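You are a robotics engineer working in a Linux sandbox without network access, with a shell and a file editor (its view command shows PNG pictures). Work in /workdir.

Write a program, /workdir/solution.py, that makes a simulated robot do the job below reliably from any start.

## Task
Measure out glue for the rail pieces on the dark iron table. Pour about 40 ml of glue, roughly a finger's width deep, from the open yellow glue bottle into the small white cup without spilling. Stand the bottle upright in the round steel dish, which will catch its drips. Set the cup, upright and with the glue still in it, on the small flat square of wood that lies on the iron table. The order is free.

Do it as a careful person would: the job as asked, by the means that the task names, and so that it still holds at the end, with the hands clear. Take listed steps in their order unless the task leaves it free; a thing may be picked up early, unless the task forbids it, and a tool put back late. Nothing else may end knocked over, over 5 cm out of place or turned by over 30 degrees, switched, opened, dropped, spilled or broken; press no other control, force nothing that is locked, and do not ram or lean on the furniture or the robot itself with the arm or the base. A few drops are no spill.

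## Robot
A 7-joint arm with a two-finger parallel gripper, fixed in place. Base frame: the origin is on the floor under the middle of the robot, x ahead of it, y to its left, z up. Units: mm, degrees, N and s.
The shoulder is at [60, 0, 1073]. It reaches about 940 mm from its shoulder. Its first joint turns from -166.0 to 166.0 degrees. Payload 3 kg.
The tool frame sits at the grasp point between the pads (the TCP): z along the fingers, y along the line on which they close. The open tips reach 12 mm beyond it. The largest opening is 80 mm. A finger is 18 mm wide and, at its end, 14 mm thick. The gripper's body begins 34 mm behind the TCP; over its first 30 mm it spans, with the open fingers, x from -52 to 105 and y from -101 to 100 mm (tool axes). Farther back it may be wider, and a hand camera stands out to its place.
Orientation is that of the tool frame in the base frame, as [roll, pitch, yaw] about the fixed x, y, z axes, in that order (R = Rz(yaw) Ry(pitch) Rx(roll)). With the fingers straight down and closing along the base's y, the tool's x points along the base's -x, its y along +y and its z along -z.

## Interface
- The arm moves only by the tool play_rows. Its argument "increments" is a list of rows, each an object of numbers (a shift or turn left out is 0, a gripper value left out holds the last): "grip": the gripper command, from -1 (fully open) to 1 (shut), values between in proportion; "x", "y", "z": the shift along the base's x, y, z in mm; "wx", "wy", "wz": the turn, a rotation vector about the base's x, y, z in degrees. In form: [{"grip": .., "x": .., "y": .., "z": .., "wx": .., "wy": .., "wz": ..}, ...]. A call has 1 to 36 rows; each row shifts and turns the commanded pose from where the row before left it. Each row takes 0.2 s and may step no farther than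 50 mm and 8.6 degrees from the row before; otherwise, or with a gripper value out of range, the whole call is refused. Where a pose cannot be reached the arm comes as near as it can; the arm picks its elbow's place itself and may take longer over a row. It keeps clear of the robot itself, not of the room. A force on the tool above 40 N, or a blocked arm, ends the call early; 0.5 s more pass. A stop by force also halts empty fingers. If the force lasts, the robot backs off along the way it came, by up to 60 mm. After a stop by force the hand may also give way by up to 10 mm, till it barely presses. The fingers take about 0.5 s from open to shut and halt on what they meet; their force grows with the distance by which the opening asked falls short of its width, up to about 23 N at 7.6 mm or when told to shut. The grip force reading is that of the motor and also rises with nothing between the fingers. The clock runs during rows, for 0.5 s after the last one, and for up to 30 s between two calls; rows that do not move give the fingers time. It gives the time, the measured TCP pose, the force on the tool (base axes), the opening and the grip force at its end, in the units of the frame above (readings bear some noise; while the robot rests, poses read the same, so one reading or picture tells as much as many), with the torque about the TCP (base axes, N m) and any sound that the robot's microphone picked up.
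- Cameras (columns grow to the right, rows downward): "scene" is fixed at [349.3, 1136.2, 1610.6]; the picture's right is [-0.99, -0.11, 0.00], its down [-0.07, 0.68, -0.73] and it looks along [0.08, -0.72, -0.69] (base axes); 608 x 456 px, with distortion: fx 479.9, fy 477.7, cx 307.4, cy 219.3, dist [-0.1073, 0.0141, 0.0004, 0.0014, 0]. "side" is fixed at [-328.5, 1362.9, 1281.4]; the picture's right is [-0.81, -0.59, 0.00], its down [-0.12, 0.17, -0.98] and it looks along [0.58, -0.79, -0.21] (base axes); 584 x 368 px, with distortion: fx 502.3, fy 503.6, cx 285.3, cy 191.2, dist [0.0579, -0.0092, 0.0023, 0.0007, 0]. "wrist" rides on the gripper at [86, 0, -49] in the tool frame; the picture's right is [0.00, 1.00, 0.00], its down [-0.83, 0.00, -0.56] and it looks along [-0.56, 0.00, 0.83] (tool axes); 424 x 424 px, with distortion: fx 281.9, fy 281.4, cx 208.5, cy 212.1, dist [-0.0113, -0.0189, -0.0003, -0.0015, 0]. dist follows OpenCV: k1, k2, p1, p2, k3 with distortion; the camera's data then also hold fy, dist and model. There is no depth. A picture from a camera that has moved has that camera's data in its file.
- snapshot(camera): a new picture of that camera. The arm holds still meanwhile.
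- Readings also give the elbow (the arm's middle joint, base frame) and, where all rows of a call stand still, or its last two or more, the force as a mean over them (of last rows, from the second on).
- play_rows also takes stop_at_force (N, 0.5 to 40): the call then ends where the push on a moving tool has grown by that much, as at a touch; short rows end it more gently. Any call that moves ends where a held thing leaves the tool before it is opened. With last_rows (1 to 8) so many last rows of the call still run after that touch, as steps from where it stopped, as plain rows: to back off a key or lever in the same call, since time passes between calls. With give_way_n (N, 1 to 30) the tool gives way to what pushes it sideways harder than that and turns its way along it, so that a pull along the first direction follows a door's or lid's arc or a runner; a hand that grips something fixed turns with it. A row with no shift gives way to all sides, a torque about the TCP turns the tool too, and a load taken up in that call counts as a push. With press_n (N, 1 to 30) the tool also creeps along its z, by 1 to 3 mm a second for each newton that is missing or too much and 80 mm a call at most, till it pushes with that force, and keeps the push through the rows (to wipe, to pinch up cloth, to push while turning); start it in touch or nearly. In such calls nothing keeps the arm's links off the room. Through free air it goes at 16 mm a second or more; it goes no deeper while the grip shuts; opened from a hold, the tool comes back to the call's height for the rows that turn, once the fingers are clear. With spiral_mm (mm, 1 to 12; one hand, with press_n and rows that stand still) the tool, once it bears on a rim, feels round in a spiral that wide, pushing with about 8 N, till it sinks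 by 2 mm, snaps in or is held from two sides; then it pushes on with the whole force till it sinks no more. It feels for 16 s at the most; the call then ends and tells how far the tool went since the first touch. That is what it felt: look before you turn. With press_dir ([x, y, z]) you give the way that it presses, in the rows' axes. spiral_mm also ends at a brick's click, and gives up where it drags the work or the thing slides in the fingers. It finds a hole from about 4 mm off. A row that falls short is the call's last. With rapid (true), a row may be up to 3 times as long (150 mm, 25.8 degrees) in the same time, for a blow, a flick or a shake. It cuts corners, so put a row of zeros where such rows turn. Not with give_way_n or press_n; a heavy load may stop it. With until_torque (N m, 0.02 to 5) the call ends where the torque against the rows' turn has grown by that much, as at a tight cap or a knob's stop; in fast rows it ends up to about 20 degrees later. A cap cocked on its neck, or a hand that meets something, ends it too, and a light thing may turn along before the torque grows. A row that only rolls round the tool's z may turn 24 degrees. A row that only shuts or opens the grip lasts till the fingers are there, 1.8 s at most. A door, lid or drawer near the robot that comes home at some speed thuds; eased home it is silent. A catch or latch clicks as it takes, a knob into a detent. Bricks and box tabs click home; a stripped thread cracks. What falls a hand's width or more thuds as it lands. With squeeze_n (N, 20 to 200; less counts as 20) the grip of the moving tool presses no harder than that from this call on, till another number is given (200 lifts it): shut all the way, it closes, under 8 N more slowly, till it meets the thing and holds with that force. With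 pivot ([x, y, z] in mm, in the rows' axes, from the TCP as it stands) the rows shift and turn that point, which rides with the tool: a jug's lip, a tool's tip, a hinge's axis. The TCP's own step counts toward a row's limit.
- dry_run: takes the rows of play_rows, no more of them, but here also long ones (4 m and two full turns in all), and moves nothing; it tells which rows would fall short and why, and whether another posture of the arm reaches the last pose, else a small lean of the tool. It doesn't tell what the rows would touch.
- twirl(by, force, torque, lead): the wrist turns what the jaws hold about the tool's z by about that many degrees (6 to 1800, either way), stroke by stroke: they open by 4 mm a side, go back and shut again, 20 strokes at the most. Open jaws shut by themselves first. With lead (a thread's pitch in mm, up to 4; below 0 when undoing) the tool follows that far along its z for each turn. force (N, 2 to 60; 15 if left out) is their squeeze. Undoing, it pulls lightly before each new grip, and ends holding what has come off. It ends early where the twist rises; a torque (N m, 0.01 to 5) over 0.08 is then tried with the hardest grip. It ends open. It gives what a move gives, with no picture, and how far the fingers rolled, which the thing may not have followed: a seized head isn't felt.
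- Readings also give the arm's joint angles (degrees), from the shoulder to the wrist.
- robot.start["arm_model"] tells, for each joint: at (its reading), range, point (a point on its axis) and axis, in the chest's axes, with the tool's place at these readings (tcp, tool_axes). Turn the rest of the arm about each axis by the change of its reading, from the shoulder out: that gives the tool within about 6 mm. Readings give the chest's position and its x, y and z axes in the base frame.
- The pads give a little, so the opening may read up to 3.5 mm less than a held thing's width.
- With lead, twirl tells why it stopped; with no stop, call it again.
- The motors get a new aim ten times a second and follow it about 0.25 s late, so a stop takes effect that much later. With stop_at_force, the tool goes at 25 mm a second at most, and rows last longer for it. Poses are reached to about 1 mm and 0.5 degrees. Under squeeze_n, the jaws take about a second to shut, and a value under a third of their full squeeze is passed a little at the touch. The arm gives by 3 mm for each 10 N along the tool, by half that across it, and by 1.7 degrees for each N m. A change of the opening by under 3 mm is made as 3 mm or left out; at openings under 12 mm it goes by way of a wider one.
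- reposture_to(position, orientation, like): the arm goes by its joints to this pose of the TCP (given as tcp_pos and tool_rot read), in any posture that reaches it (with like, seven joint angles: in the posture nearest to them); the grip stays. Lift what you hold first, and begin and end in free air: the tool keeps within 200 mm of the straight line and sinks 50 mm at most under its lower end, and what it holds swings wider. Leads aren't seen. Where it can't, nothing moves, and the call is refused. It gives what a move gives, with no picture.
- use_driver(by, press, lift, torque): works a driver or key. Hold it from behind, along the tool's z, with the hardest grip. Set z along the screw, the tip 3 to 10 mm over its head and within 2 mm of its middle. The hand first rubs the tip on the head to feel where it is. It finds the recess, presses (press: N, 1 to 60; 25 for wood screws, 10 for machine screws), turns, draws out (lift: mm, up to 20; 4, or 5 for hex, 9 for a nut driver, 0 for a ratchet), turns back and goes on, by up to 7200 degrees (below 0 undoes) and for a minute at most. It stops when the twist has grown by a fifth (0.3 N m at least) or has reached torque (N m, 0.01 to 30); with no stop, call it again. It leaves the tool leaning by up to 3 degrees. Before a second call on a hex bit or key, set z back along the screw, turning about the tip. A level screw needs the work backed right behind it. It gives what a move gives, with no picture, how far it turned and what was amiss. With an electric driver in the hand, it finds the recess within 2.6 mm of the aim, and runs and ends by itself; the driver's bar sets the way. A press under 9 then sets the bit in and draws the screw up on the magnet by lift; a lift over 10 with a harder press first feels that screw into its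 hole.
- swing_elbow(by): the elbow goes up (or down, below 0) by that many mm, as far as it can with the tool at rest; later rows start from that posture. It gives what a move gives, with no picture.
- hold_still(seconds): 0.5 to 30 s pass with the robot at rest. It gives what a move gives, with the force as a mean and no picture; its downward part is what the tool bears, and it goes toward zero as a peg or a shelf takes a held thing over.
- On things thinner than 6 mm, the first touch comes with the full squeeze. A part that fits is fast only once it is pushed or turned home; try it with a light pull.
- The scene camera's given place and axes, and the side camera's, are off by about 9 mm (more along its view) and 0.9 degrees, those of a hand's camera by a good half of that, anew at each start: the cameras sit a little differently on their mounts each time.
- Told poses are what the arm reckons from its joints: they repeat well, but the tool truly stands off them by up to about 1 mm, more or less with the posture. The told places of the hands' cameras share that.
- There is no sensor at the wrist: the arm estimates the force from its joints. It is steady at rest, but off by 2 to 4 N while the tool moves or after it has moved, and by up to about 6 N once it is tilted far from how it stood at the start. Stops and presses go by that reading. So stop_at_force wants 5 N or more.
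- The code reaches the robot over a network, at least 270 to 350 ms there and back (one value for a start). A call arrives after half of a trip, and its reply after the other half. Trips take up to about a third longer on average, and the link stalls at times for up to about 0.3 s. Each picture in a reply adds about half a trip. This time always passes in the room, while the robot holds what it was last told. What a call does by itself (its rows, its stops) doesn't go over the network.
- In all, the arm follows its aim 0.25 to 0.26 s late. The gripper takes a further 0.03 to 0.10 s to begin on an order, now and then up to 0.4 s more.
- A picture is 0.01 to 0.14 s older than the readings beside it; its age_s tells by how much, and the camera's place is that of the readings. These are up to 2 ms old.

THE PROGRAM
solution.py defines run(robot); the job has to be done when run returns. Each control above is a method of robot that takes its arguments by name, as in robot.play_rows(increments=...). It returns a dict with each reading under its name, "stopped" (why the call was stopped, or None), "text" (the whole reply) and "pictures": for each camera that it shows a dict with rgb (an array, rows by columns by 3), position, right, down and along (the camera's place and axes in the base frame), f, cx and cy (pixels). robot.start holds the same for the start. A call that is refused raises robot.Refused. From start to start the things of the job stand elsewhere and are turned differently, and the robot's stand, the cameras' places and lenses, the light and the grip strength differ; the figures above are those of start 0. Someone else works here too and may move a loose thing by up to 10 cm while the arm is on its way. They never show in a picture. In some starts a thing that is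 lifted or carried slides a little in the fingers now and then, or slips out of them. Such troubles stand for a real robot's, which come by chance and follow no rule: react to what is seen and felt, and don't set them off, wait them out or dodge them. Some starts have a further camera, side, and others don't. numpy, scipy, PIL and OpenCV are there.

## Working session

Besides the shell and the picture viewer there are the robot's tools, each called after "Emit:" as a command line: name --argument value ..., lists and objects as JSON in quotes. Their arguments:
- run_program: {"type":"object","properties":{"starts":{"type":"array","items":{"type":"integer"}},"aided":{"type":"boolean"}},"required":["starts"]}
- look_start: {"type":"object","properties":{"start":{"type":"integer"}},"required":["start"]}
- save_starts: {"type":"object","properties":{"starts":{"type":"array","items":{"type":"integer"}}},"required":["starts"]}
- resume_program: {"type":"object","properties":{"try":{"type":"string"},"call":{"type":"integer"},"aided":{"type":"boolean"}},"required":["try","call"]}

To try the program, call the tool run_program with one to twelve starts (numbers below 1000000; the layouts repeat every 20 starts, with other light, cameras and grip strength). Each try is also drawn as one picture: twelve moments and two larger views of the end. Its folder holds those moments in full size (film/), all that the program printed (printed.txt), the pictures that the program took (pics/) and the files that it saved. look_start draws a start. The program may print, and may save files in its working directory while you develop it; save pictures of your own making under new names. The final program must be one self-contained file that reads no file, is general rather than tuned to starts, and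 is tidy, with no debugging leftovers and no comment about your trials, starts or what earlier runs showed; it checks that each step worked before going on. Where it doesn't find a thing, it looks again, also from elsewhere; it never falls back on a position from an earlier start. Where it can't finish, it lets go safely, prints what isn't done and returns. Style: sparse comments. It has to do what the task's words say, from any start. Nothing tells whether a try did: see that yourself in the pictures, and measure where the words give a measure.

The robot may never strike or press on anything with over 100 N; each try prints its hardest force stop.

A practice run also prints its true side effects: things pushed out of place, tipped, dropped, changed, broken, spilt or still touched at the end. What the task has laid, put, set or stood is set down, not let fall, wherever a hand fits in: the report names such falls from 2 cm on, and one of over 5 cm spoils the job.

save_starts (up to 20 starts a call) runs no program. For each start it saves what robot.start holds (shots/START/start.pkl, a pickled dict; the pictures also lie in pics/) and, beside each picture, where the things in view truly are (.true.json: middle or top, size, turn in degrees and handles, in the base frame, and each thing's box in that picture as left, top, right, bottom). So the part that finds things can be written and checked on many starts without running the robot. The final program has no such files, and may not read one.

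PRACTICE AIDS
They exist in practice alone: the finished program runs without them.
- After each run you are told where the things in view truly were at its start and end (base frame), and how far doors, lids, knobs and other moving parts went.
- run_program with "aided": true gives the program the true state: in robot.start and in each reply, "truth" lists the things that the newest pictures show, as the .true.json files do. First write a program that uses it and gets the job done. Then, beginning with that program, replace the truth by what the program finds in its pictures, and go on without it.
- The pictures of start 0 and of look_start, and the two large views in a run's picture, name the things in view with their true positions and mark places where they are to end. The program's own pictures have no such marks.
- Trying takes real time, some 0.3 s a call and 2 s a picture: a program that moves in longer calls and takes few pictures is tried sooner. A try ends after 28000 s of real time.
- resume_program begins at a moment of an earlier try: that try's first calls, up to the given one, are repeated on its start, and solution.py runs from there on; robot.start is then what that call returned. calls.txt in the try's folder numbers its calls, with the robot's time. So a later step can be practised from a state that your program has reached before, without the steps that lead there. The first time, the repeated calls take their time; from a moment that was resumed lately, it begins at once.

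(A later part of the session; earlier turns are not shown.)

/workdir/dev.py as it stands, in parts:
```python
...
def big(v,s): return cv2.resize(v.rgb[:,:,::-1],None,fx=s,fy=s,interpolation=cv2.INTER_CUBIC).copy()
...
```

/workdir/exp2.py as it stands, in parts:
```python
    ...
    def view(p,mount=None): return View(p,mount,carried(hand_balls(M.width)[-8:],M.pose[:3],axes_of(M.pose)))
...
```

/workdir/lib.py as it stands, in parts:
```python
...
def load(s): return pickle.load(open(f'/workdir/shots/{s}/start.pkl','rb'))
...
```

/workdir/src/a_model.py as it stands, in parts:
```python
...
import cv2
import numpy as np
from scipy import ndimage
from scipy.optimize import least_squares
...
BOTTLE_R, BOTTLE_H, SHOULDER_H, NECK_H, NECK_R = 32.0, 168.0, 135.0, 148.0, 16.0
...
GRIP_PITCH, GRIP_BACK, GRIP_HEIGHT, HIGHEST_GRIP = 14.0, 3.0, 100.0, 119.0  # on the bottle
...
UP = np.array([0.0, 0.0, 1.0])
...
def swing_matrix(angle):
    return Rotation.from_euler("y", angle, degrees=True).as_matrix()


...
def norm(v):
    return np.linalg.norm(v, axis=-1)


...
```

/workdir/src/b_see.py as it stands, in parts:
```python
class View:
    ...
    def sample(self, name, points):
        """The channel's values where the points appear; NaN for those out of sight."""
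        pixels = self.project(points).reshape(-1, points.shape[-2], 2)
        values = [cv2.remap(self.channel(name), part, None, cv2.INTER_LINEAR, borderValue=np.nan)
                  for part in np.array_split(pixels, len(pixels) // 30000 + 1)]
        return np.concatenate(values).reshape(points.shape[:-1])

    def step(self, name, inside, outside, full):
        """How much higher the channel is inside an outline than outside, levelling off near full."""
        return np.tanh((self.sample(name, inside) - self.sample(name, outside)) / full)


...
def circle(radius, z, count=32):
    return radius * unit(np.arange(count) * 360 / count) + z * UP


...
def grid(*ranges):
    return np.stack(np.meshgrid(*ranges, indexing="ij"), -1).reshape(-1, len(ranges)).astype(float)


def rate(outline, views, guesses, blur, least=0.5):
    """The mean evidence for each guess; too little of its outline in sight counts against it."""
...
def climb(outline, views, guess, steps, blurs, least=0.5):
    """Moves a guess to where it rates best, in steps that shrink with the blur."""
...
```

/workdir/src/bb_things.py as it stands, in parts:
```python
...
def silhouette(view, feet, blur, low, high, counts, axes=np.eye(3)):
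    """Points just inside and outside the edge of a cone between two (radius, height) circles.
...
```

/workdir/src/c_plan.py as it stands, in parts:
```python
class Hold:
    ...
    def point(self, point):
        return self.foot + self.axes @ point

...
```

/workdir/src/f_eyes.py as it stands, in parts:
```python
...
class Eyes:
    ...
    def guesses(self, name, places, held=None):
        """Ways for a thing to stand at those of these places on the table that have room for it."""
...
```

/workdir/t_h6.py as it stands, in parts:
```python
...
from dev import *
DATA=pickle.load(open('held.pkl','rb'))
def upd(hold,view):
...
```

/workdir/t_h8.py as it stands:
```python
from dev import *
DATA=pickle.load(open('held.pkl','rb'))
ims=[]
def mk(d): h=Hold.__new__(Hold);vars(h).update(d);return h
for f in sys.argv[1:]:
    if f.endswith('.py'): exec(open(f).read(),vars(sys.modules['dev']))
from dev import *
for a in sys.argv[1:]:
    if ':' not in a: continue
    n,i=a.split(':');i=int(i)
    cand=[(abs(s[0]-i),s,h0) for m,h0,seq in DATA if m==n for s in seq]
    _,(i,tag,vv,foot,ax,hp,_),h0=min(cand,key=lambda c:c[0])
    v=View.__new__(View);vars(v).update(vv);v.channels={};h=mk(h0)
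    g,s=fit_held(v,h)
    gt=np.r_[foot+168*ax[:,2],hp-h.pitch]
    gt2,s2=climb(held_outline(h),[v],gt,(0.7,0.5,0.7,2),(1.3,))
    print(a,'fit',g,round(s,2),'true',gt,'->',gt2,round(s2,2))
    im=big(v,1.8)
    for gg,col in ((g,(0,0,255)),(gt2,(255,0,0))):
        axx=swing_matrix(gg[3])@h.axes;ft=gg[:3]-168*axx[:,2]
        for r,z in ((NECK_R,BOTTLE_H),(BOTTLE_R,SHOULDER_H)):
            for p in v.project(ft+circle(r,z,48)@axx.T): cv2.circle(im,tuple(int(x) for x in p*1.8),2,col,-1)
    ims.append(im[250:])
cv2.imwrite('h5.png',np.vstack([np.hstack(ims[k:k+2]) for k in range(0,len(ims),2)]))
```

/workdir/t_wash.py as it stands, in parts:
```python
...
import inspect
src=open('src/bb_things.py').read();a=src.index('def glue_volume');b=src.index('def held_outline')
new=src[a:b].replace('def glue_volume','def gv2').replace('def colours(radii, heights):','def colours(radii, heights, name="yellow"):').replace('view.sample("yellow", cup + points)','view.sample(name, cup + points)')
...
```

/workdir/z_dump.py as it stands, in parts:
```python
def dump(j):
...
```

View /workdir/h5.png

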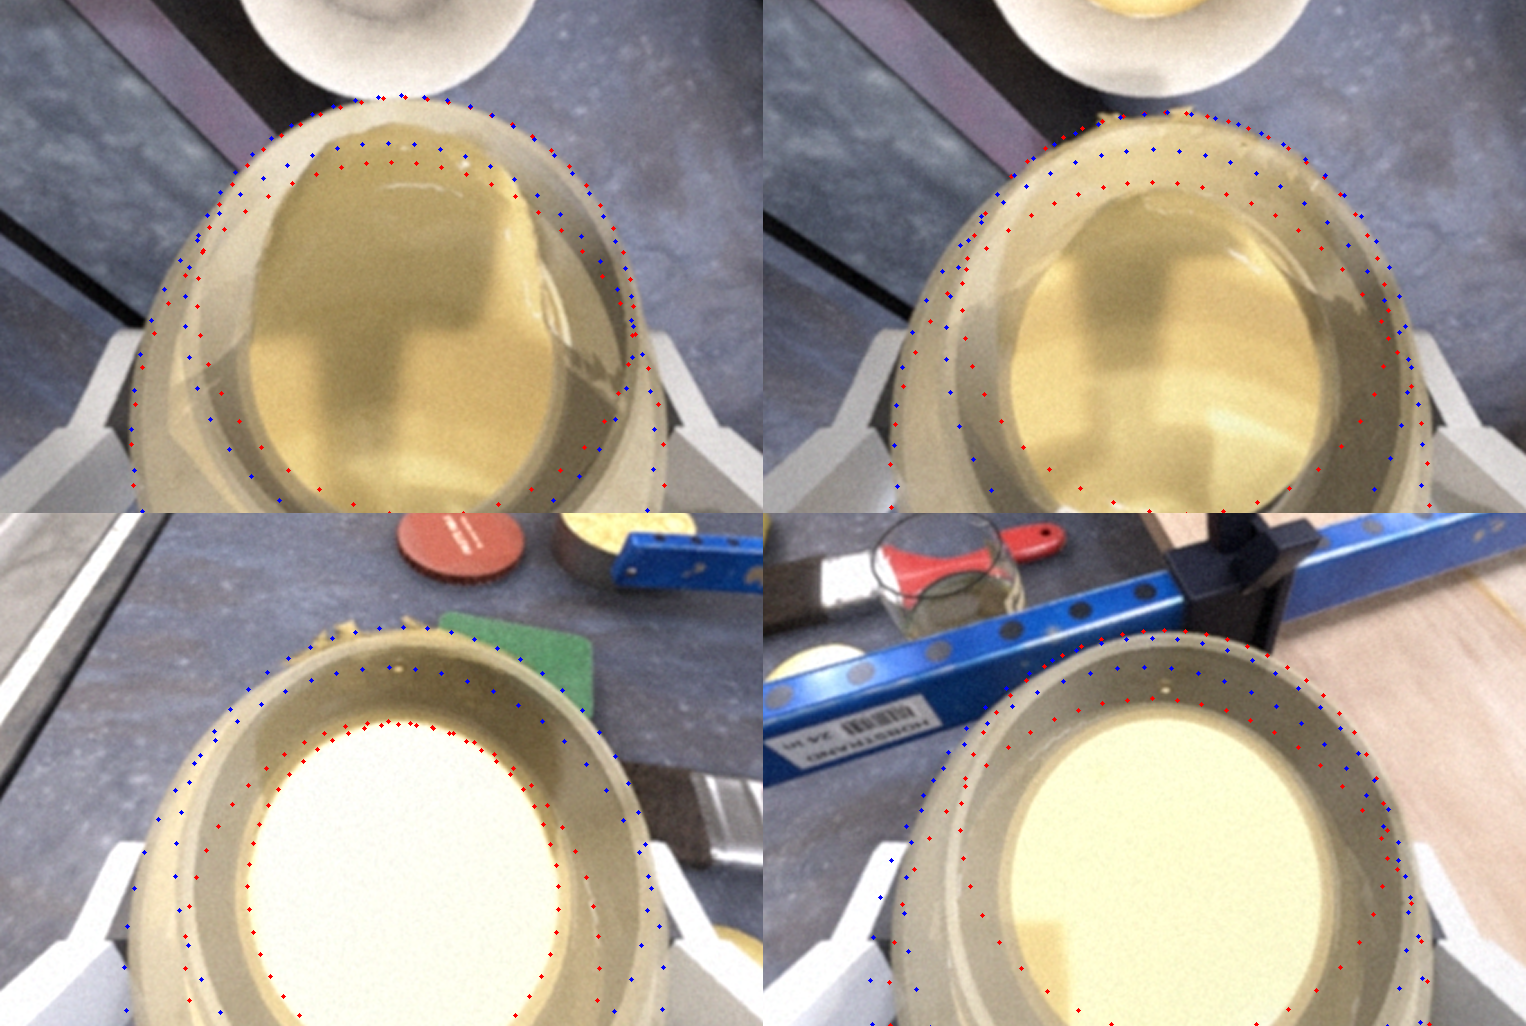

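```bash
cd /workdir && cat > v2.py <<'EOF'
import os
P=dict(wb=1.0,sw=0.008,ch=0.005,off=0.012,inner=1.0,wall=1.2,b=0.18,y=0.09,bs=0.7)
P.update(eval('dict(%s)'%os.environ.get('P','')))
def held_outline(hold):
    def outline(view, guesses, blur):
        axes = swing_matrix(guesses[:, 3]) @ hold.axes
        feet = guesses[:, :3] - BOTTLE_H * axes[..., 2]
        def rim(radius): return [feet[:, None] + circle(radius + out * blur / 3, BOTTLE_H, 48) @ np.swapaxes(axes, 1, 2) for out in (-1, 1)]
        def mean(e): return np.nansum(e,1)/np.maximum(np.isfinite(e).sum(1),0.4*e.shape[1])
        neck = silhouette(view, feet, blur / 2, (NECK_R, NECK_H + 6), (NECK_R, BOTTLE_H), (0, 3, 0), axes)
        edges = np.concatenate([rim(NECK_R), neck], 2)
        mouth = np.maximum(np.abs(view.step("bright", *edges, P['b'])), np.abs(view.step("yellow", *edges, P['y'])))
        edges = rim(NECK_R-P['wall'])
        inner = np.maximum(-view.step("bright", *edges, P['b']), np.abs(view.step("yellow", *edges, P['y'])))
        edges = silhouette(view, feet, P['bs'] * blur, (BOTTLE_R, 100), (BOTTLE_R, SHOULDER_H), (0, 3, 36), axes)
        edges = np.delete(edges, np.s_[18:30], 2)
        body = np.maximum(view.step("bright", *edges, 0.18), view.step("yellow", *edges, 0.09))
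        off_pads = np.abs((feet * axes[..., 0]).sum(1) - GRIP_BACK)
        change = P['ch'] * norm(guesses[:, :3] - hold.point(BOTTLE_H * UP)) + P['sw'] * np.abs(guesses[:, 3])
        return ((mean(mouth)+P['inner']*mean(inner)+P['wb']*mean(body))/(1+P['inner']+P['wb']) - (change + P['off'] * off_pads))[:, None]
    return outline
LEAST=0.35
EOF
sed -i 's/^LEAST=.*/LEAST=globals().get("LEAST",0.5)/' t_h6.py
for p in "inner=0" "inner=1,sw=.004,ch=.003,off=.008"; do echo $p; P=$p python t_h6.py v2.py; done
```

```text
inner=0
all rms [7.9  1.58 3.15 2.88] mean [2.12 0.55 0.68 2.2  0.68] score pct [0.47 0.52 0.56 0.67] t 0.41
last rms [10.53  1.93  3.85  3.11] mean [2.98 0.61 1.   2.31]
010_start16 max [64.4  7.1 25.6 12.7] last [59.1 -7.1 18.9 11.6] at [63. 67. 63. 63.]
011_start119 max [6.4 4.8 3.5 5.2] last [-6.4  4.8 -3.5  5.2] at [70. 70. 70. 70.]
013_start114 max [ 6.   8.6  2.8 10.5] last [3.4 5.9 2.3 7.5] at [36. 75. 36. 75.]
013_start209 max [38.3  5.2 16.7 11.1] last [38.3  5.2 16.7 11.1] at [30. 30. 30. 30.]
013_start209 max [12.5  3.6  4.2  5.4] last [0.6 0.4 0.6 1.4] at [44. 40. 44. 40.]
013_start211 max [17.7  4.   8.1  5.7] last [-2.   0.2 -0.6  0.5] at [45. 45. 45. 45.]
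014_start303 max [12.3  4.4  5.   6.2] last [ 0.5  0.3 -0.2  1.1] at [51. 63. 51. 63.]
014_start319 max [15.4  4.9  8.  10.2] last [-13.1   4.9  -6.4   5.8] at [70. 73. 70. 60.]
026_start516 max [12.5  2.9  6.6  6.9] last [-10.9   2.1  -4.8   3. ] at [57. 54. 58. 58.]
026_start602 max [16.6  5.5  7.9  6.5] last [-9.2  2.  -1.8  4.3] at [62. 60. 60. 60.]
027_start506 max [19.4  7.3  7.   9.8] last [19.4 -1.   7.   1.4] at [82. 72. 82. 66.]
inner=1,sw=.004,ch=.003,off=.008
all rms [9.55 3.21 4.44 5.41] mean [5.19 1.4  2.31 3.21 0.63] score pct [0.43 0.49 0.54 0.63] t 0.42
last rms [10.54  3.1   4.43  4.88] mean [6.   1.17 2.41 2.93]
010_start16 max [58.9  9.1 22.9 12.9] last [58.9 -4.2 21.8 11.2] at [67. 54. 63. 54.]
011_start103 max [15.7  1.7  5.7  2.7] last [15.4  1.5  5.7  2.6] at [78. 78. 80. 78.]
014_start300 max [31.2 21.8 15.8 27.3] last [20.9 17.6 12.1 23.3] at [45. 93. 45. 93.]
014_start302 max [15.6  1.3  5.5  2.1] last [15.6  1.1  5.5  2.1] at [76. 48. 76. 76.]
014_start317 max [9.9 3.8 4.2 5.1] last [9.9 0.3 3.6 1.6] at [72. 63. 60. 60.]
014_start319 max [31.3 13.  18.6 24.9] last [30.2 13.  17.1 22.4] at [60. 73. 41. 41.]
026_start519 max [33.9  7.2 18.1 20. ] last [11.   0.9  3.9  1.7] at [51. 45. 45. 54.]
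027_start506 max [17.   6.5  7.4 11. ] last [11.3  2.3  4.6  3.9] at [51. 51. 51. 48.]
```

```bash
cd /workdir && cat > v3.py <<'EOF'
import os
P=dict(sw=0.008,ch=0.005,off=0.012,k=6,t=0.4,out=2.5,w=1.0,inner=0,top=1)
P.update(eval('dict(%s)'%os.environ.get('P','')))
def held_outline(hold):
    def outline(view, guesses, blur):
        axes = swing_matrix(guesses[:, 3]) @ hold.axes
        feet = guesses[:, :3] - BOTTLE_H * axes[..., 2]
        def rim(radius,n=48): return [feet[:, None] + circle(radius + out * blur / 3, BOTTLE_H, n) @ np.swapaxes(axes, 1, 2) for out in (-1, 1)]
        def flanks(blur): return np.delete(silhouette(view, feet, blur, (BOTTLE_R, 100), (BOTTLE_R, SHOULDER_H), (0, 3, 24), axes), np.s_[13:23], 2)
        def edge(edges): return np.maximum(np.abs(view.step("bright", *edges, 0.18)), np.abs(view.step("yellow", *edges, 0.09)))
        neck = silhouette(view, feet, blur / 2, (NECK_R, NECK_H + 6), (NECK_R, BOTTLE_H), (0, 3, 0), axes)
        lips=edge(rim(NECK_R))
        if P['inner']: lips=np.maximum(lips,P['inner']*-view.step("bright", *rim(NECK_R-1.2), 0.18))
        evidence = np.c_[lips,edge(neck),edge(flanks(0.7*blur))]
        beyond = np.clip(P['k']*view.sample("yellow", flanks(P['out'])[1])-P['t'],0,P['top'])
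        beyond = np.nansum(beyond,1)/np.maximum(np.isfinite(beyond).sum(1),5)
        off_pads = np.abs((feet * axes[..., 0]).sum(1) - GRIP_BACK)
        change = P['ch'] * norm(guesses[:, :3] - hold.point(BOTTLE_H * UP)) + P['sw'] * np.abs(guesses[:, 3])
        return evidence - (change + P['off'] * off_pads+P['w']*beyond)[:, None]
    return outline
LEAST=0.4
EOF
for p in "w=.5" "w=.5,inner=.8"; do echo $p; P=$p python t_h6.py v3.py; done
```

```text
w=.5
all rms [4.35 2.36 1.71 3.06] mean [-1.16 -0.28 -0.59  1.97  0.79] score pct [0.52 0.68 0.72 0.79] t 0.3
last rms [4.85 3.78 1.79 4.25] mean [-1.1  -0.76 -0.48  2.39]
010_start16 max [15.   2.4  5.6  2.5] last [ 8.7 -2.1  2.7  1.9] at [31. 54. 31. 37.]
021_start302 max [14.5 23.2  5.3 24.1] last [ -9.1 -23.2  -1.5  24.1] at [60. 65. 62. 65.]
027_start506 max [23.7 19.2  8.7 22.6] last [-14.3 -15.1  -5.2  17.4] at [72. 80. 60. 72.]
w=.5,inner=.8
all rms [4.72 0.98 1.85 1.95] mean [-0.87  0.08 -0.46  1.74  0.79] score pct [0.61 0.69 0.73 0.79] t 0.37
last rms [5.56 1.18 2.17 2.03] mean [-1.37  0.17 -0.63  1.77]
010_start16 max [17.6  1.9  6.5  2.8] last [13.2 -1.4  4.5  0.8] at [31. 37. 31. 37.]
027_start506 max [25.5  0.6 10.3  6.7] last [-24.1  -0.4  -9.6   6.6] at [80. 72. 72. 72.]
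```

```bash
cd /workdir && python - <<'EOF'
import pickle
D=pickle.load(open('held.pkl','rb'))
hard=['010_start16','013_start114','011_start114','013_start211','013_start210','021_start302','027_start506','026_start602','014_start302','014_start300','014_start319','026_start519','013_start209','021_start315','021_start316','021_start304','027_start614','011_start103']
S=[d for d in D if d[0] in hard]
pickle.dump(S,open('held_s.pkl','wb'));print(len(S))
EOF
sed -i "s/open('held.pkl'/open('held.pkl' if 'all' in sys.argv else 'held_s.pkl'/" t_h6.py
for p in "w=0,inner=.8" "w=0,inner=1,sw=.004,ch=.003" "w=1,inner=.8,sw=.004,ch=.003,t=.2" "w=1,inner=.8,sw=.004,ch=.003,t=.2,out=1.5,k=10" "w=1,inner=.8,sw=.002,ch=.002,off=.008"; do echo $p; P=$p python t_h6.py v3.py; done
```

```text
20
w=0,inner=.8
all rms [6.59 2.19 2.49 2.9 ] mean [-2.21  0.15 -0.91  1.89  0.8 ] score pct [0.61 0.69 0.74 0.8 ] t 0.39
last rms [6.94 3.82 2.61 4.47] mean [-2.61 -0.34 -1.07  2.57]
010_start16 max [18.1  4.1  6.4  3.5] last [ 8.  -4.1  2.7  3.5] at [37. 67. 31. 67.]
027_start506 max [22.3 19.3  8.7 21.9] last [-14.4 -15.8  -5.3  18. ] at [66. 72. 60. 72.]
w=0,inner=1,sw=.004,ch=.003
all rms [6.56 2.94 2.46 3.57] mean [-1.32 -0.03 -0.57  2.12  0.81] score pct [0.55 0.67 0.75 0.82] t 0.4
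last rms [7.17 3.71 2.62 4.34] mean [-1.29  0.01 -0.51  2.3 ]
010_start16 max [19.6  2.2  7.2  2.7] last [19.   0.5  6.9  1.8] at [54. 39. 63. 63.]
021_start302 max [13.6 18.9  5.4 21. ] last [-2.8  1.  -1.   0.9] at [48. 45. 48. 45.]
027_start506 max [28.9 19.7 11.2 22.2] last [-14.1 -15.9  -5.1  18.1] at [71. 72. 71. 72.]
w=1,inner=.8,sw=.004,ch=.003,t=.2
all rms [6.95 3.65 2.59 4.57] mean [-2.66 -0.49 -1.09  2.5   0.79] score pct [0.52 0.62 0.72 0.8 ] t 0.4
last rms [9.94 6.03 3.54 7.08] mean [-3.05 -1.37 -1.16  3.9 ]
010_start16 max [17.4  4.   6.1  3.6] last [ 5.5 -4.   1.9  3.6] at [30. 67. 30. 67.]
013_start210 max [6.4 4.4 2.1 5.3] last [6.4 4.4 2.1 5.3] at [67. 67. 67. 67.]
021_start302 max [14.6 21.7  5.4 21.6] last [  2.9 -21.7   2.4  21.6] at [62. 65. 62. 65.]
027_start506 max [36.  16.3 12.2 23.2] last [-34.6 -13.9 -12.1  21. ] at [80. 72. 80. 72.]
w=1,inner=.8,sw=.004,ch=.003,t=.2,out=1.5,k=10
all rms [7.16 3.62 2.68 4.62] mean [-3.02 -0.23 -1.17  2.5   0.77] score pct [0.49 0.52 0.68 0.79] t 0.4
last rms [9.79 5.96 3.38 7.19] mean [-3.84 -1.11 -1.34  3.85]
013_start210 max [3.9 4.6 1.5 5.3] last [3.9 4.6 1.2 5.3] at [67. 67. 36. 67.]
021_start302 max [18.3 21.3  5.9 22.5] last [-11.4 -21.3  -2.7  22.5] at [57. 65. 57. 65.]
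027_start506 max [35.7 16.1 12.1 23. ] last [-34.3 -13.9 -12.   21. ] at [80. 72. 80. 72.]
w=1,inner=.8,sw=.002,ch=.002,off=.008
all rms [6.99 2.01 2.6  3.23] mean [-2.09  0.1  -0.88  1.98  0.81] score pct [0.61 0.69 0.74 0.81] t 0.41
last rms [9.26 3.94 3.4  6.05] mean [-1.75  0.12 -0.62  3.42]
010_start16 max [17.4  1.4  6.1  2.9] last [ 2.4 -1.1  0.2  2. ] at [30. 54. 30. 57.]
011_start114 max [ 7.3  8.9  3.7 14.6] last [ 0.2  8.9  3.7 14.6] at [75. 85. 85. 85.]
013_start210 max [6.3 4.4 2.  5.3] last [6.3 4.4 2.  5.3] at [67. 67. 67. 67.]
027_start506 max [36.1 16.1 12.2 23.1] last [-34.7 -13.7 -12.1  20.9] at [80. 72. 80. 72.]
```

```bash
cd /workdir && cat > v4.py <<'EOF'
import os
P=dict(sw=0.008,ch=0.005,off=0.012,k=6,t=0.4,out=2.5,w=0,inner=0,n=48,signed=1,yonly=0)
P.update(eval('dict(%s)'%os.environ.get('P','')))
def held_outline(hold):
    def outline(view, guesses, blur):
        axes = swing_matrix(guesses[:, 3]) @ hold.axes
        feet = guesses[:, :3] - BOTTLE_H * axes[..., 2]
        def rim(radius,n=48): return [feet[:, None] + circle(radius + out * blur / 3, BOTTLE_H, n) @ np.swapaxes(axes, 1, 2) for out in (-1, 1)]
        def flanks(blur):
            e=np.array(silhouette(view, feet, blur, (BOTTLE_R, 100), (BOTTLE_R, SHOULDER_H), (0, 3, P['n']), axes))
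            rays=e[0]-view.position;to_mouth=(guesses[:,:3]-view.position)[:,None];up=axes[:,None,:,2]
            off=norm(rays*((to_mouth*up).sum(-1)/(rays*up).sum(-1))[...,None]-to_mouth)
            e[:,off<NECK_R]=np.nan
            return e
        def edge(edges): return np.maximum(np.abs(view.step("bright", *edges, 0.18)), np.abs(view.step("yellow", *edges, 0.09)))
        neck = silhouette(view, feet, blur / 2, (NECK_R, NECK_H + 6), (NECK_R, BOTTLE_H), (0, 3, 0), axes)
        lips=edge(rim(NECK_R))
        if P['inner']: lips=np.maximum(lips,P['inner']*-view.step("bright", *rim(NECK_R-1.2), 0.18))
        e=flanks(0.7*blur)
        body=np.maximum(view.step("bright", *e, 0.18), view.step("yellow", *e, 0.09)) if P['signed'] else edge(e)
        if P['w']: body=body-P['w']*np.clip(P['k']*view.sample("yellow", flanks(P['out'])[1])-P['t'],0,1)
        evidence = np.c_[lips,edge(neck),body]
        off_pads = np.abs((feet * axes[..., 0]).sum(1) - GRIP_BACK)
        change = P['ch'] * norm(guesses[:, :3] - hold.point(BOTTLE_H * UP)) + P['sw'] * np.abs(guesses[:, 3])
        return evidence - (change + P['off'] * off_pads)[:, None]
    return outline
LEAST=0.4
EOF
for p in "w=0" "w=0,inner=.8" "w=1,inner=.8" "w=1,inner=.8,sw=.004,ch=.004" ; do echo $p; P=$p python t_h6.py v4.py; done
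```

```text
w=0
all rms [6.68 2.54 2.57 3.21] mean [-1.97 -0.11 -0.87  2.01  0.78] score pct [0.58 0.63 0.71 0.78] t 0.45
last rms [6.35 4.73 2.33 4.86] mean [-0.94 -0.57 -0.4   2.49]
010_start16 max [15.3  3.3  5.6  3.2] last [ 7.5 -1.2  2.7  0.9] at [31. 54. 31. 57.]
027_start506 max [28.2 20.4 11.2 21.5] last [  1.1 -20.4   0.4  20.3] at [66. 82. 60. 72.]
w=0,inner=.8
all rms [6.89 4.1  2.65 4.72] mean [-2.29 -0.47 -0.95  2.47  0.78] score pct [0.52 0.6  0.7  0.79] t 0.53
last rms [5.71 7.69 2.14 7.87] mean [-2.17 -1.44 -0.82  3.92]
010_start16 max [16.1  2.2  5.6  2.1] last [ 7.5 -1.4  2.7  1. ] at [31. 39. 31. 48.]
021_start302 max [15.7 26.4  6.1 27. ] last [ -7.2 -26.4  -1.4  27. ] at [48. 65. 48. 65.]
027_start506 max [28.2 21.  11.2 22.1] last [  1.6 -21.    0.5  20.9] at [66. 82. 60. 80.]
w=1,inner=.8
all rms [7.21 0.95 2.82 2.26] mean [-2.18  0.36 -0.9   1.72  0.78] score pct [0.57 0.59 0.71 0.79] t 0.64
last rms [7.76 1.26 3.06 2.54] mean [-2.78  0.76 -1.08  1.9 ]
010_start16 max [15.   2.7  5.6  2.3] last [ 7.5 -1.3  2.7  0.9] at [31. 45. 31. 48.]
027_start506 max [26.6  1.4 11.1  8.5] last [-25.2  -1.4 -10.4   8.5] at [80. 82. 72. 72.]
w=1,inner=.8,sw=.004,ch=.004
all rms [7.52 0.99 2.92 2.31] mean [-1.67  0.22 -0.73  1.73  0.78] score pct [0.57 0.59 0.72 0.79] t 0.65
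last rms [8.26 1.06 3.21 2.51] mean [-2.22  0.55 -0.93  1.81]
010_start16 max [15.1  3.2  5.6  2.8] last [ 7.6 -1.3  2.8  0.9] at [31. 45. 31. 48.]
027_start506 max [29.1  0.9 12.   8.8] last [-27.7  -0.9 -11.3   8.8] at [80. 82. 72. 72.]
```

```bash
cd /workdir && sed -i "s/'held.pkl'/'held_s.pkl'/" t_h8.py && python - <<'EOF'
s=open('/workdir/t_h8.py').read()
s=s.replace("    im=big(v,1.8)\n","""    im=big(v,1.8);im[cv2.resize(v.seen,None,fx=1.8,fy=1.8)==0]//=2
    for gg in (g,gt2):
        ev=held_outline(h)(v,gg[None],1.3)[0];print('   lips',np.nanmean(ev[:48]).round(2),np.isfinite(ev[:48]).sum(),'neck',np.nanmean(ev[48:54]).round(2),'body',np.nanmean(ev[54:]).round(2),np.isfinite(ev[54:]).sum())
""")
s="import numpy as np\n"+s.replace("ims=[]","ims=[];np.set_printoptions(precision=2)")
open('/workdir/t_h8.py','w').write(s)
EOF
P="w=1,inner=.8,sw=0,ch=0" python t_h8.py v4.py 027_start506:48 027_start506:63 027_start506:72 027_start506:82
```

```text
027_start506:48 fit [ 52.94   0.23 -14.34   2.47] 0.75 true [ 53.7    0.67 -18.16  10.1 ] -> [ 53.1    0.24 -16.64   6.63] 0.61
   lips 0.81 42 neck 0.93 body 0.33 2
   lips 0.91 34 neck nan body 0.91 2
027_start506:63 fit [ 50.76  -0.16 -13.73  -0.03] 0.66 true [ 52.36   0.08 -19.84  12.9 ] -> [ 51.15  -0.14 -18.93  11.17] 0.49
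   lips 0.75 41 neck 0.91 body -0.21 1
   lips 0.92 27 neck nan body 0.93 2
027_start506:72 fit [ 33.86   0.85 -10.19   6.63] 0.62 true [ 51.47   0.54 -20.74  13.6 ] -> [ 50.87   1.63 -20.44  19.67] 0.57
   lips 0.94 37 neck nan body -0.23 6
   lips 0.78 28 neck nan body 0.82 11
027_start506:82 fit [ 51.29   0.29 -13.89  -0.9 ] 0.59 true [ 52.5   -0.48 -20.32  12.9 ] -> [ 49.77   0.17 -19.71  19.83] 0.58
   lips 0.69 39 neck 0.86 body -0.0 1
   lips 0.84 25 neck nan body 0.88 12/workdir/t_h8.py:21: RuntimeWarning: Mean of empty slice
  ev=held_outline(h)(v,gg[None],1.3)[0];print('   lips',np.nanmean(ev[:48]).round(2),np.isfinite(ev[:48]).sum(),'neck',np.nanmean(ev[48:54]).round(2),'body',np.nanmean(ev[54:]).round(2),np.isfinite(ev[54:]).sum())
```

View /workdir/h5.png

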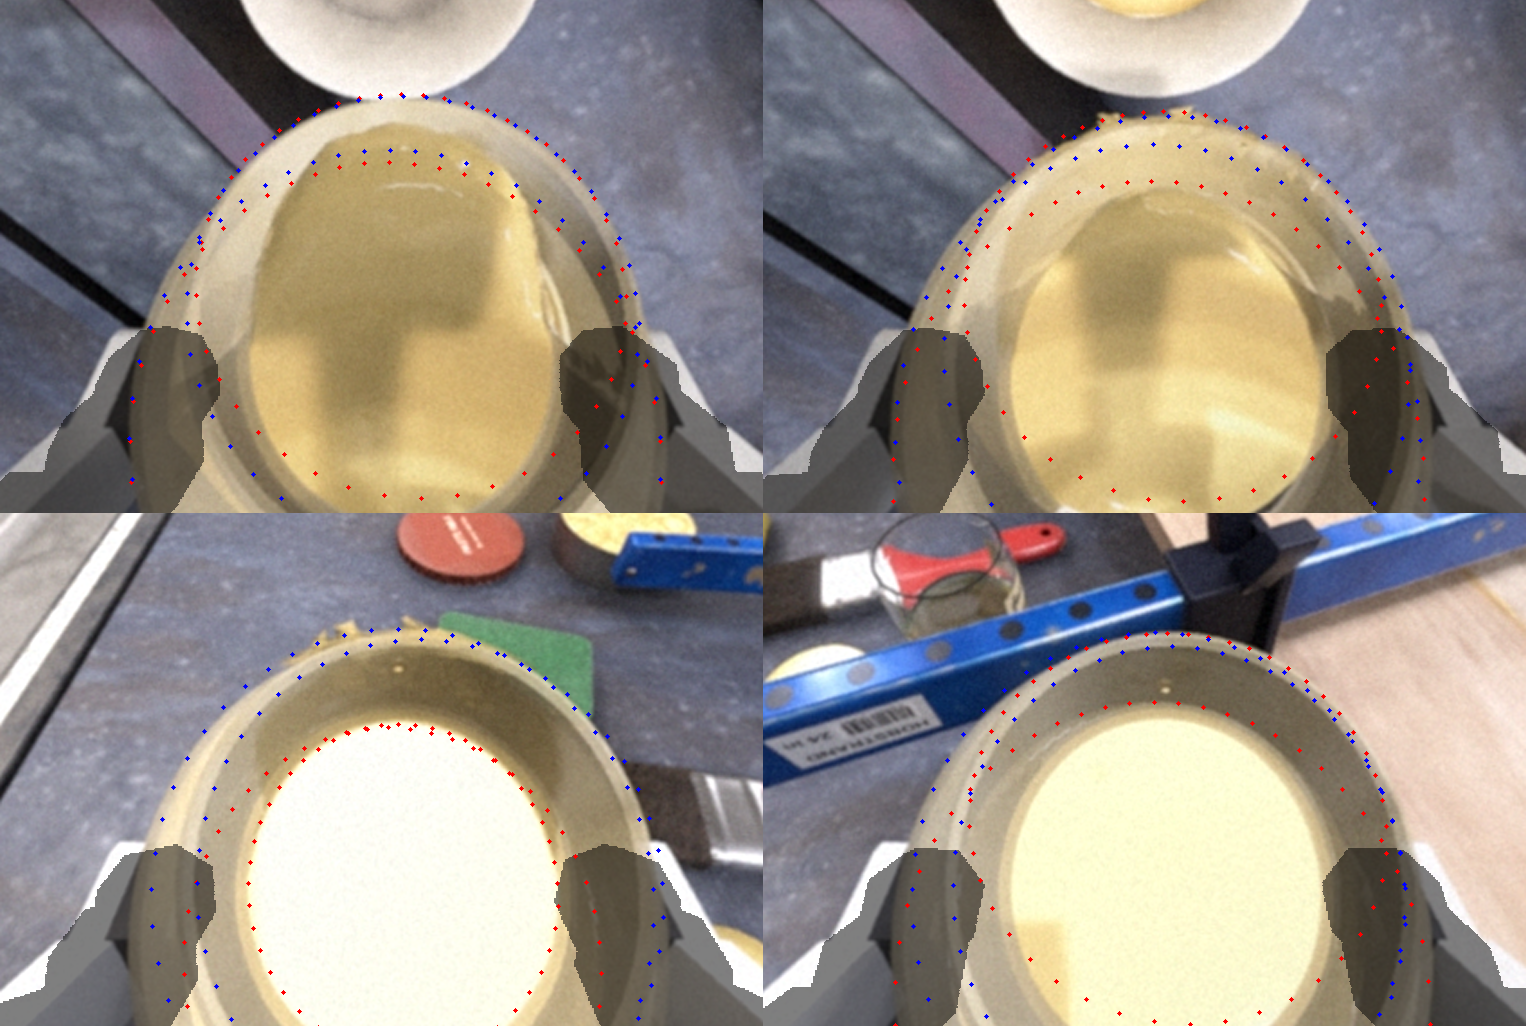

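```bash
cd /workdir && sed -i "s/v.channels={}$/v.channels={};v.seen=np.pad(np.ones((420,420),np.uint8),2)/" t_h6.py && sed -i "s/v.channels={};h=mk/v.channels={};v.seen=np.pad(np.ones((420,420),np.uint8),2);h=mk/" t_h8.py && grep -c np.pad t_h6.py t_h8.py; echo orig; python t_h6.py; for p in "w=0" "w=0,inner=.8" "w=1,inner=.8" ; do echo $p; P=$p python t_h6.py v4.py; done
```

```text
t_h6.py:1
t_h8.py:1
orig
all rms [5.59 1.63 2.1  2.24] mean [-2.04  0.28 -0.85  1.77  0.8 ] score pct [0.65 0.7  0.74 0.8 ] t 0.25
last rms [6.25 2.35 2.33 2.85] mean [-2.27  0.76 -0.87  2.13]
010_start16 max [15.3  4.   5.6  3.4] last [ 8.  -4.   2.7  3.4] at [31. 67. 31. 67.]
013_start114 max [15.   8.8  6.   9.9] last [-1.3  8.5  0.7  9.4] at [60. 75. 57. 75.]
027_start506 max [17.6  3.   7.1  4.3] last [-10.2   2.2  -2.9   2.1] at [60. 72. 60. 51.]
w=0
all rms [5.55 1.02 2.12 1.76] mean [-2.15  0.24 -0.89  1.58  0.79] score pct [0.65 0.67 0.73 0.8 ] t 0.43
last rms [6.78 1.11 2.57 1.85] mean [-2.35  0.53 -0.95  1.62]
010_start16 max [15.   1.5  5.6  2.5] last [ 6.8 -0.7  2.7  1.3] at [31. 37. 31. 37.]
027_start506 max [17.1  1.1  7.   4.7] last [-9.4 -1.1 -3.5  2.6] at [60. 82. 60. 51.]
w=0,inner=.8
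all rms [5.27 1.05 1.99 1.7 ] mean [-1.81  0.45 -0.73  1.53  0.8 ] score pct [0.63 0.69 0.74 0.8 ] t 0.54
last rms [6.09 1.43 2.26 1.8 ] mean [-1.86  0.97 -0.69  1.62]
010_start16 max [15.2  1.3  5.6  2.3] last [ 6.9 -0.3  2.7  1.3] at [31. 37. 31. 37.]
027_start506 max [17.1  1.2  7.   4.7] last [-9.3 -1.2 -3.5  2.7] at [60. 82. 60. 51.]
w=1,inner=.8
all rms [6.08 1.   2.31 1.91] mean [-2.44  0.38 -0.99  1.59  0.79] score pct [0.62 0.67 0.73 0.8 ] t 0.69
last rms [6.9  1.25 2.67 2.29] mean [-2.88  0.75 -1.12  1.75]
010_start16 max [15.   3.   5.6  2.8] last [ 5.  -0.7  1.8  0.4] at [31. 54. 31. 54.]
027_start506 max [22.2  2.   8.7  7.3] last [-18.3  -2.   -7.9   7.3] at [66. 82. 60. 82.]
```

```bash
cd /workdir && for p in "sw=.004,ch=.004" "sw=.002,ch=.004,off=.008" ; do echo $p; P=$p python t_h6.py v4.py; P=$p python t_h6.py v4.py cold; done
```

```text
sw=.004,ch=.004
all rms [6.96 0.94 2.73 2.15] mean [-2.79  0.26 -1.14  1.75  0.8 ] score pct [0.65 0.67 0.73 0.8 ] t 0.49
last rms [8.43 1.08 3.29 2.32] mean [-3.14  0.76 -1.31  1.76]
010_start16 max [15.3  1.4  5.6  2.2] last [ 7.4 -1.   2.5  0.5] at [31. 54. 31. 37.]
027_start506 max [27.2  0.8 11.1  7.5] last [-25.8  -0.4 -10.4   7.3] at [80. 48. 72. 72.]
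all rms [7.26 1.82 2.82 2.73] mean [-2.43  0.03 -1.01  1.79  0.77] score pct [0.59 0.63 0.69 0.78] t 0.48
last rms [9.21 1.02 3.68 2.61] mean [-2.74  0.69 -1.32  2.13]
013_start114 max [16.2  3.3  6.9  4.7] last [-14.4   1.8  -6.1   3.3] at [80. 75. 80. 80.]
027_start506 max [34.4 19.2 13.  22.4] last [-30.5   1.  -12.1   7.4] at [63. 72. 63. 72.]
sw=.002,ch=.004,off=.008
all rms [4.5  0.89 1.74 1.66] mean [-1.23  0.13 -0.53  1.47  0.8 ] score pct [0.64 0.69 0.75 0.8 ] t 0.44
last rms [5.88 0.87 2.11 1.48] mean [0.87 0.4  0.26 1.37]
010_start16 max [15.3  1.1  5.6  2.1] last [ 4.7 -0.7  1.7  0.5] at [31. 54. 31. 54.]
027_start506 max [30.5  1.6 12.   7.6] last [17.7 -1.6  6.3  1.7] at [60. 82. 60. 60.]
all rms [7.11 1.8  2.75 2.69] mean [-2.27  0.02 -0.95  1.72  0.78] score pct [0.6  0.65 0.7  0.79] t 0.47
last rms [8.94 0.97 3.56 2.54] mean [-2.16  0.62 -1.11  2.02]
013_start114 max [16.2  3.5  6.9  4.7] last [-14.3   1.7  -6.    3.3] at [80. 75. 80. 80.]
027_start506 max [34.4 19.1 13.  22.3] last [-30.5   1.  -12.1   7.4] at [63. 72. 63. 72.]
```

```bash
cd /workdir && P="sw=0,ch=0" python t_h8.py v4.py 027_start506:48 027_start506:63 027_start506:72 027_start506:82 2>&1 | grep -v Warn
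```

```text
  ev=held_outline(h)(v,gg[None],1.3)[0];print('   lips',np.nanmean(ev[:48]).round(2),np.isfinite(ev[:48]).sum(),'neck',np.nanmean(ev[48:54]).round(2),'body',np.nanmean(ev[54:]).round(2),np.isfinite(ev[54:]).sum())
027_start506:48 fit [ 53.08   0.26 -16.46   5.93] 0.85 true [ 53.7    0.67 -18.16  10.1 ] -> [ 53.1    0.24 -17.55   9.23] 0.82
   lips 0.89 41 neck nan body 0.86 11
   lips 0.86 39 neck nan body 0.91 12
027_start506:63 fit [ 51.48  -0.16 -18.64   9.2 ] 0.78 true [ 52.36   0.08 -19.84  12.9 ] -> [ 51.45  -0.14 -18.62   9.43] 0.77
   lips 0.89 37 neck nan body 0.83 11
   lips 0.89 37 neck nan body 0.82 11
027_start506:72 fit [ 33.86   0.8  -10.19   6.63] 0.77 true [ 51.47   0.54 -20.74  13.6 ] -> [ 49.96   0.76 -19.22  17.93] 0.71
   lips 0.94 39 neck nan body 0.45 20
   lips 0.79 35 neck nan body 0.57 19
027_start506:82 fit [ 36.1    0.67 -12.18  12.5 ] 0.7 true [ 52.5   -0.48 -20.32  12.9 ] -> [ 52.19  -0.26 -18.5    8.56] 0.68
   lips 0.77 37 neck nan body 0.61 32
   lips 0.78 37 neck nan body 0.76 10
```

View /workdir/h5.png

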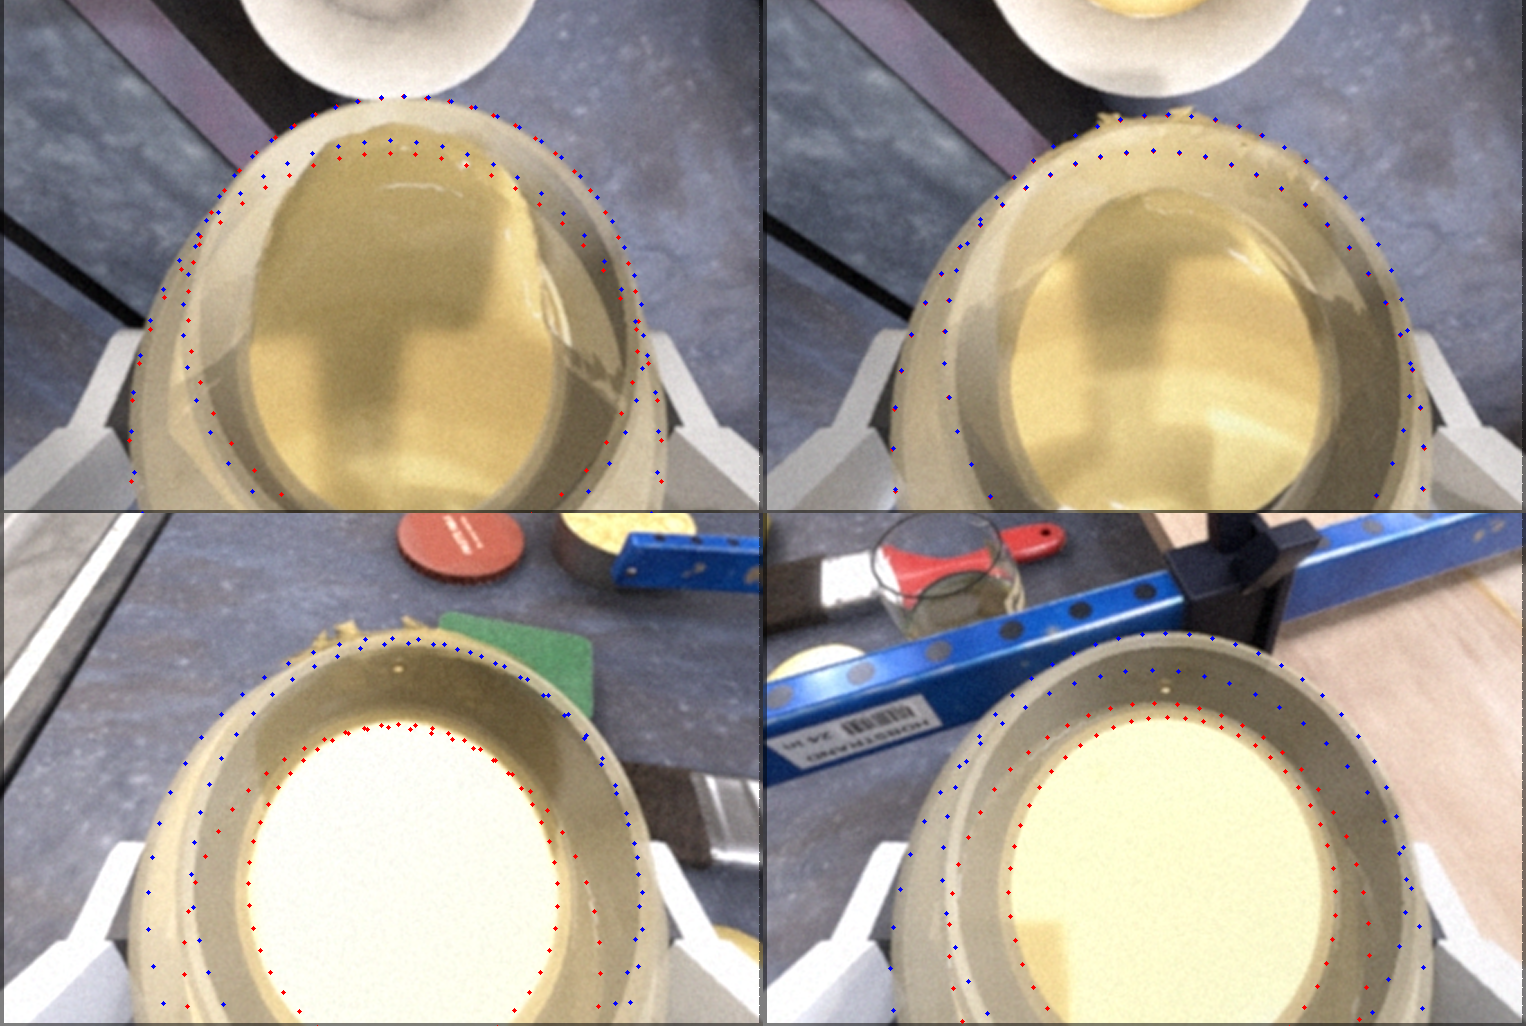

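```bash
cd /workdir && cat >> v4.py <<'EOF'
def fit_held(view, hold):
    slide, ahead, aside, swing = grid(np.arange(-24, 5, 1.2), np.arange(-4, 7, 1.2), (-1.2, 0, 1.2),
                                      np.arange(-5, 18, 2.5)).T
    mouths = hold.point(BOTTLE_H * UP) + np.c_[ahead, aside, slide] @ hold.axes.T
    guesses = np.c_[(swing_matrix(swing) @ mouths[..., None])[..., 0], swing]
    scores = rate(held_outline(hold), [view], guesses, 2.5, 0.3)
    return max((climb(held_outline(hold), [view], guess, (0.7, 0.5, 0.7, 2), (2.5, 1.3), 0.3)
                for guess in guesses[np.argsort(-scores)[:24:6]]), key=lambda item: item[1])
EOF
for p in "sw=.004,ch=.005,off=.01" "sw=.004,ch=.005,off=.01,inner=.9" ; do echo $p; P=$p python t_h6.py v4.py; P=$p python t_h6.py v4.py cold; done
```

```text
sw=.004,ch=.005,off=.01
all rms [4.9  0.93 1.93 1.8 ] mean [-2.08  0.28 -0.87  1.6   0.8 ] score pct [0.65 0.69 0.75 0.8 ] t 0.41
last rms [5.47 1.02 2.02 1.69] mean [-1.39  0.66 -0.59  1.48]
010_start16 max [14.9  1.5  5.6  3.1] last [ 4.2 -0.2  1.7  0.7] at [31. 54. 31. 57.]
027_start506 max [15.8  3.3  6.9  4.8] last [-7.8  2.5 -2.1  2.6] at [72. 81. 72. 72.]
all rms [5.49 0.78 2.16 1.74] mean [-2.02  0.1  -0.85  1.53  0.77] score pct [0.58 0.61 0.69 0.77] t 0.42
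last rms [6.56 0.92 2.62 2.01] mean [-1.56  0.53 -0.87  1.8 ]
013_start114 max [23.3  2.4  9.1  4.6] last [-14.3   1.9  -6.    3.3] at [75. 57. 75. 80.]
sw=.004,ch=.005,off=.01,inner=.9
all rms [4.66 1.02 1.84 1.73] mean [-2.24  0.52 -0.9   1.56  0.81] score pct [0.65 0.71 0.76 0.81] t 0.52
last rms [6.05 1.4  2.24 1.7 ] mean [-1.79  1.01 -0.71  1.55]
010_start16 max [15.   0.9  5.6  2.5] last [ 7.  -0.3  2.5  0.4] at [31. 54. 31. 57.]
027_start506 max [15.4  0.9  6.2  4.2] last [-9.9 -0.4 -3.7  1.9] at [66. 48. 60. 51.]
all rms [4.6  0.86 1.78 1.59] mean [-1.59  0.23 -0.65  1.41  0.78] score pct [0.6  0.65 0.71 0.79] t 0.55
last rms [5.64 1.06 2.15 1.69] mean [-1.13  0.87 -0.53  1.54]
013_start114 max [16.2  3.5  6.9  4.6] last [-6.3  1.9 -1.9  1.5] at [80. 75. 80. 80.]
```

```bash
cd /workdir && python - <<'EOF'
s=open('src/bb_things.py').read()
i=s.index('def held_outline')
s=s[:i]+'''def held_outline(hold):
    """The outline of a bottle in the hand, for guesses of its mouth's place and its swing, in the tool frame."""
    def outline(view, guesses, blur):
        def lip(radius):
            return [feet[:, None] + circle(radius + out * blur / 3, BOTTLE_H, 36) @ np.swapaxes(axes, 1, 2)
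                    for out in (-1, 1)]

        def contrasts(edges):
            return np.array([view.step("bright", *edges, 0.18), view.step("yellow", *edges, 0.09)])

        axes = swing_matrix(guesses[:, 3]) @ hold.axes
        feet = guesses[:, :3] - BOTTLE_H * axes[..., 2]
        rim = np.maximum(np.abs(contrasts(lip(NECK_R))).max(0), -0.9 * view.step("bright", *lip(NECK_R - 1.2), 0.18))
        neck = silhouette(view, feet, blur / 2, (NECK_R, NECK_H + 6), (NECK_R, BOTTLE_H), (0, 2, 0), axes)
        body = silhouette(view, feet, 0.7 * blur, (BOTTLE_R, 100), (BOTTLE_R, SHOULDER_H), (0, 2, 36), axes)
        rays, to_mouth = (body[0] - view.position) @ axes, (guesses[:, None, :3] - view.position) @ axes
        behind_mouth = norm(rays * to_mouth[..., 2:] / rays[..., 2:] - to_mouth) < NECK_R
        evidence = np.c_[rim, np.abs(contrasts(neck)).max(0), np.where(behind_mouth, np.nan, contrasts(body).max(0))]
        off_pads = np.abs((feet * axes[..., 0]).sum(1) - GRIP_BACK)
        change = 0.005 * norm(guesses[:, :3] - hold.point(BOTTLE_H * UP)) + 0.004 * np.abs(guesses[:, 3])
        return evidence - (change + 0.01 * off_pads)[:, None]
    return outline


def fit_held(view, hold):
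    """The mouth's place and the swing of a held bottle, which may have slid or swung between the pads."""
    slide, ahead, aside, swing = grid(np.arange(-24, 5, 1.5), np.arange(-3.6, 6.1, 1.2), (-1.2, 0, 1.2),
                                      np.arange(-5, 16, 2.5)).T
    mouths = hold.point(BOTTLE_H * UP) + np.c_[ahead, aside, slide] @ hold.axes.T
    guesses = np.c_[(swing_matrix(swing) @ mouths[..., None])[..., 0], swing]
    scores = rate(held_outline(hold), [view], guesses, 2.5, 0.3)
    return max((climb(held_outline(hold), [view], guess, (0.7, 0.5, 0.7, 2), (2.5, 1.3), 0.3)
                for guess in guesses[np.argsort(-scores)[:18:6]]), key=lambda item: item[1])
'''
open('src/bb_things.py','w').write(s)
EOF
python t_h6.py all; python t_h6.py all cold
```

```text
all rms [3.35 0.91 1.39 1.82] mean [-0.8   0.22 -0.39  1.66  0.81] score pct [0.63 0.7  0.75 0.81] t 0.25
last rms [4.07 1.17 1.54 1.8 ] mean [-1.11  0.44 -0.51  1.65]
010_start16 max [14.8  0.9  5.6  2.8] last [ 4.3 -0.4  1.7  0.6] at [31. 30. 31. 57.]
027_start506 max [14.9  0.9  6.1  4.2] last [-10.   -0.7  -3.6   2.2] at [60. 48. 60. 51.]
all rms [3.57 0.81 1.45 1.83] mean [-0.49  0.04 -0.32  1.66  0.8 ] score pct [0.59 0.66 0.73 0.8 ] t 0.24
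last rms [4.08 1.02 1.6  1.81] mean [-0.35  0.47 -0.24  1.65]
013_start114 max [20.4  2.5  8.4  5.2] last [-6.1  1.9 -1.9  1.4] at [75. 57. 75. 80.]
```

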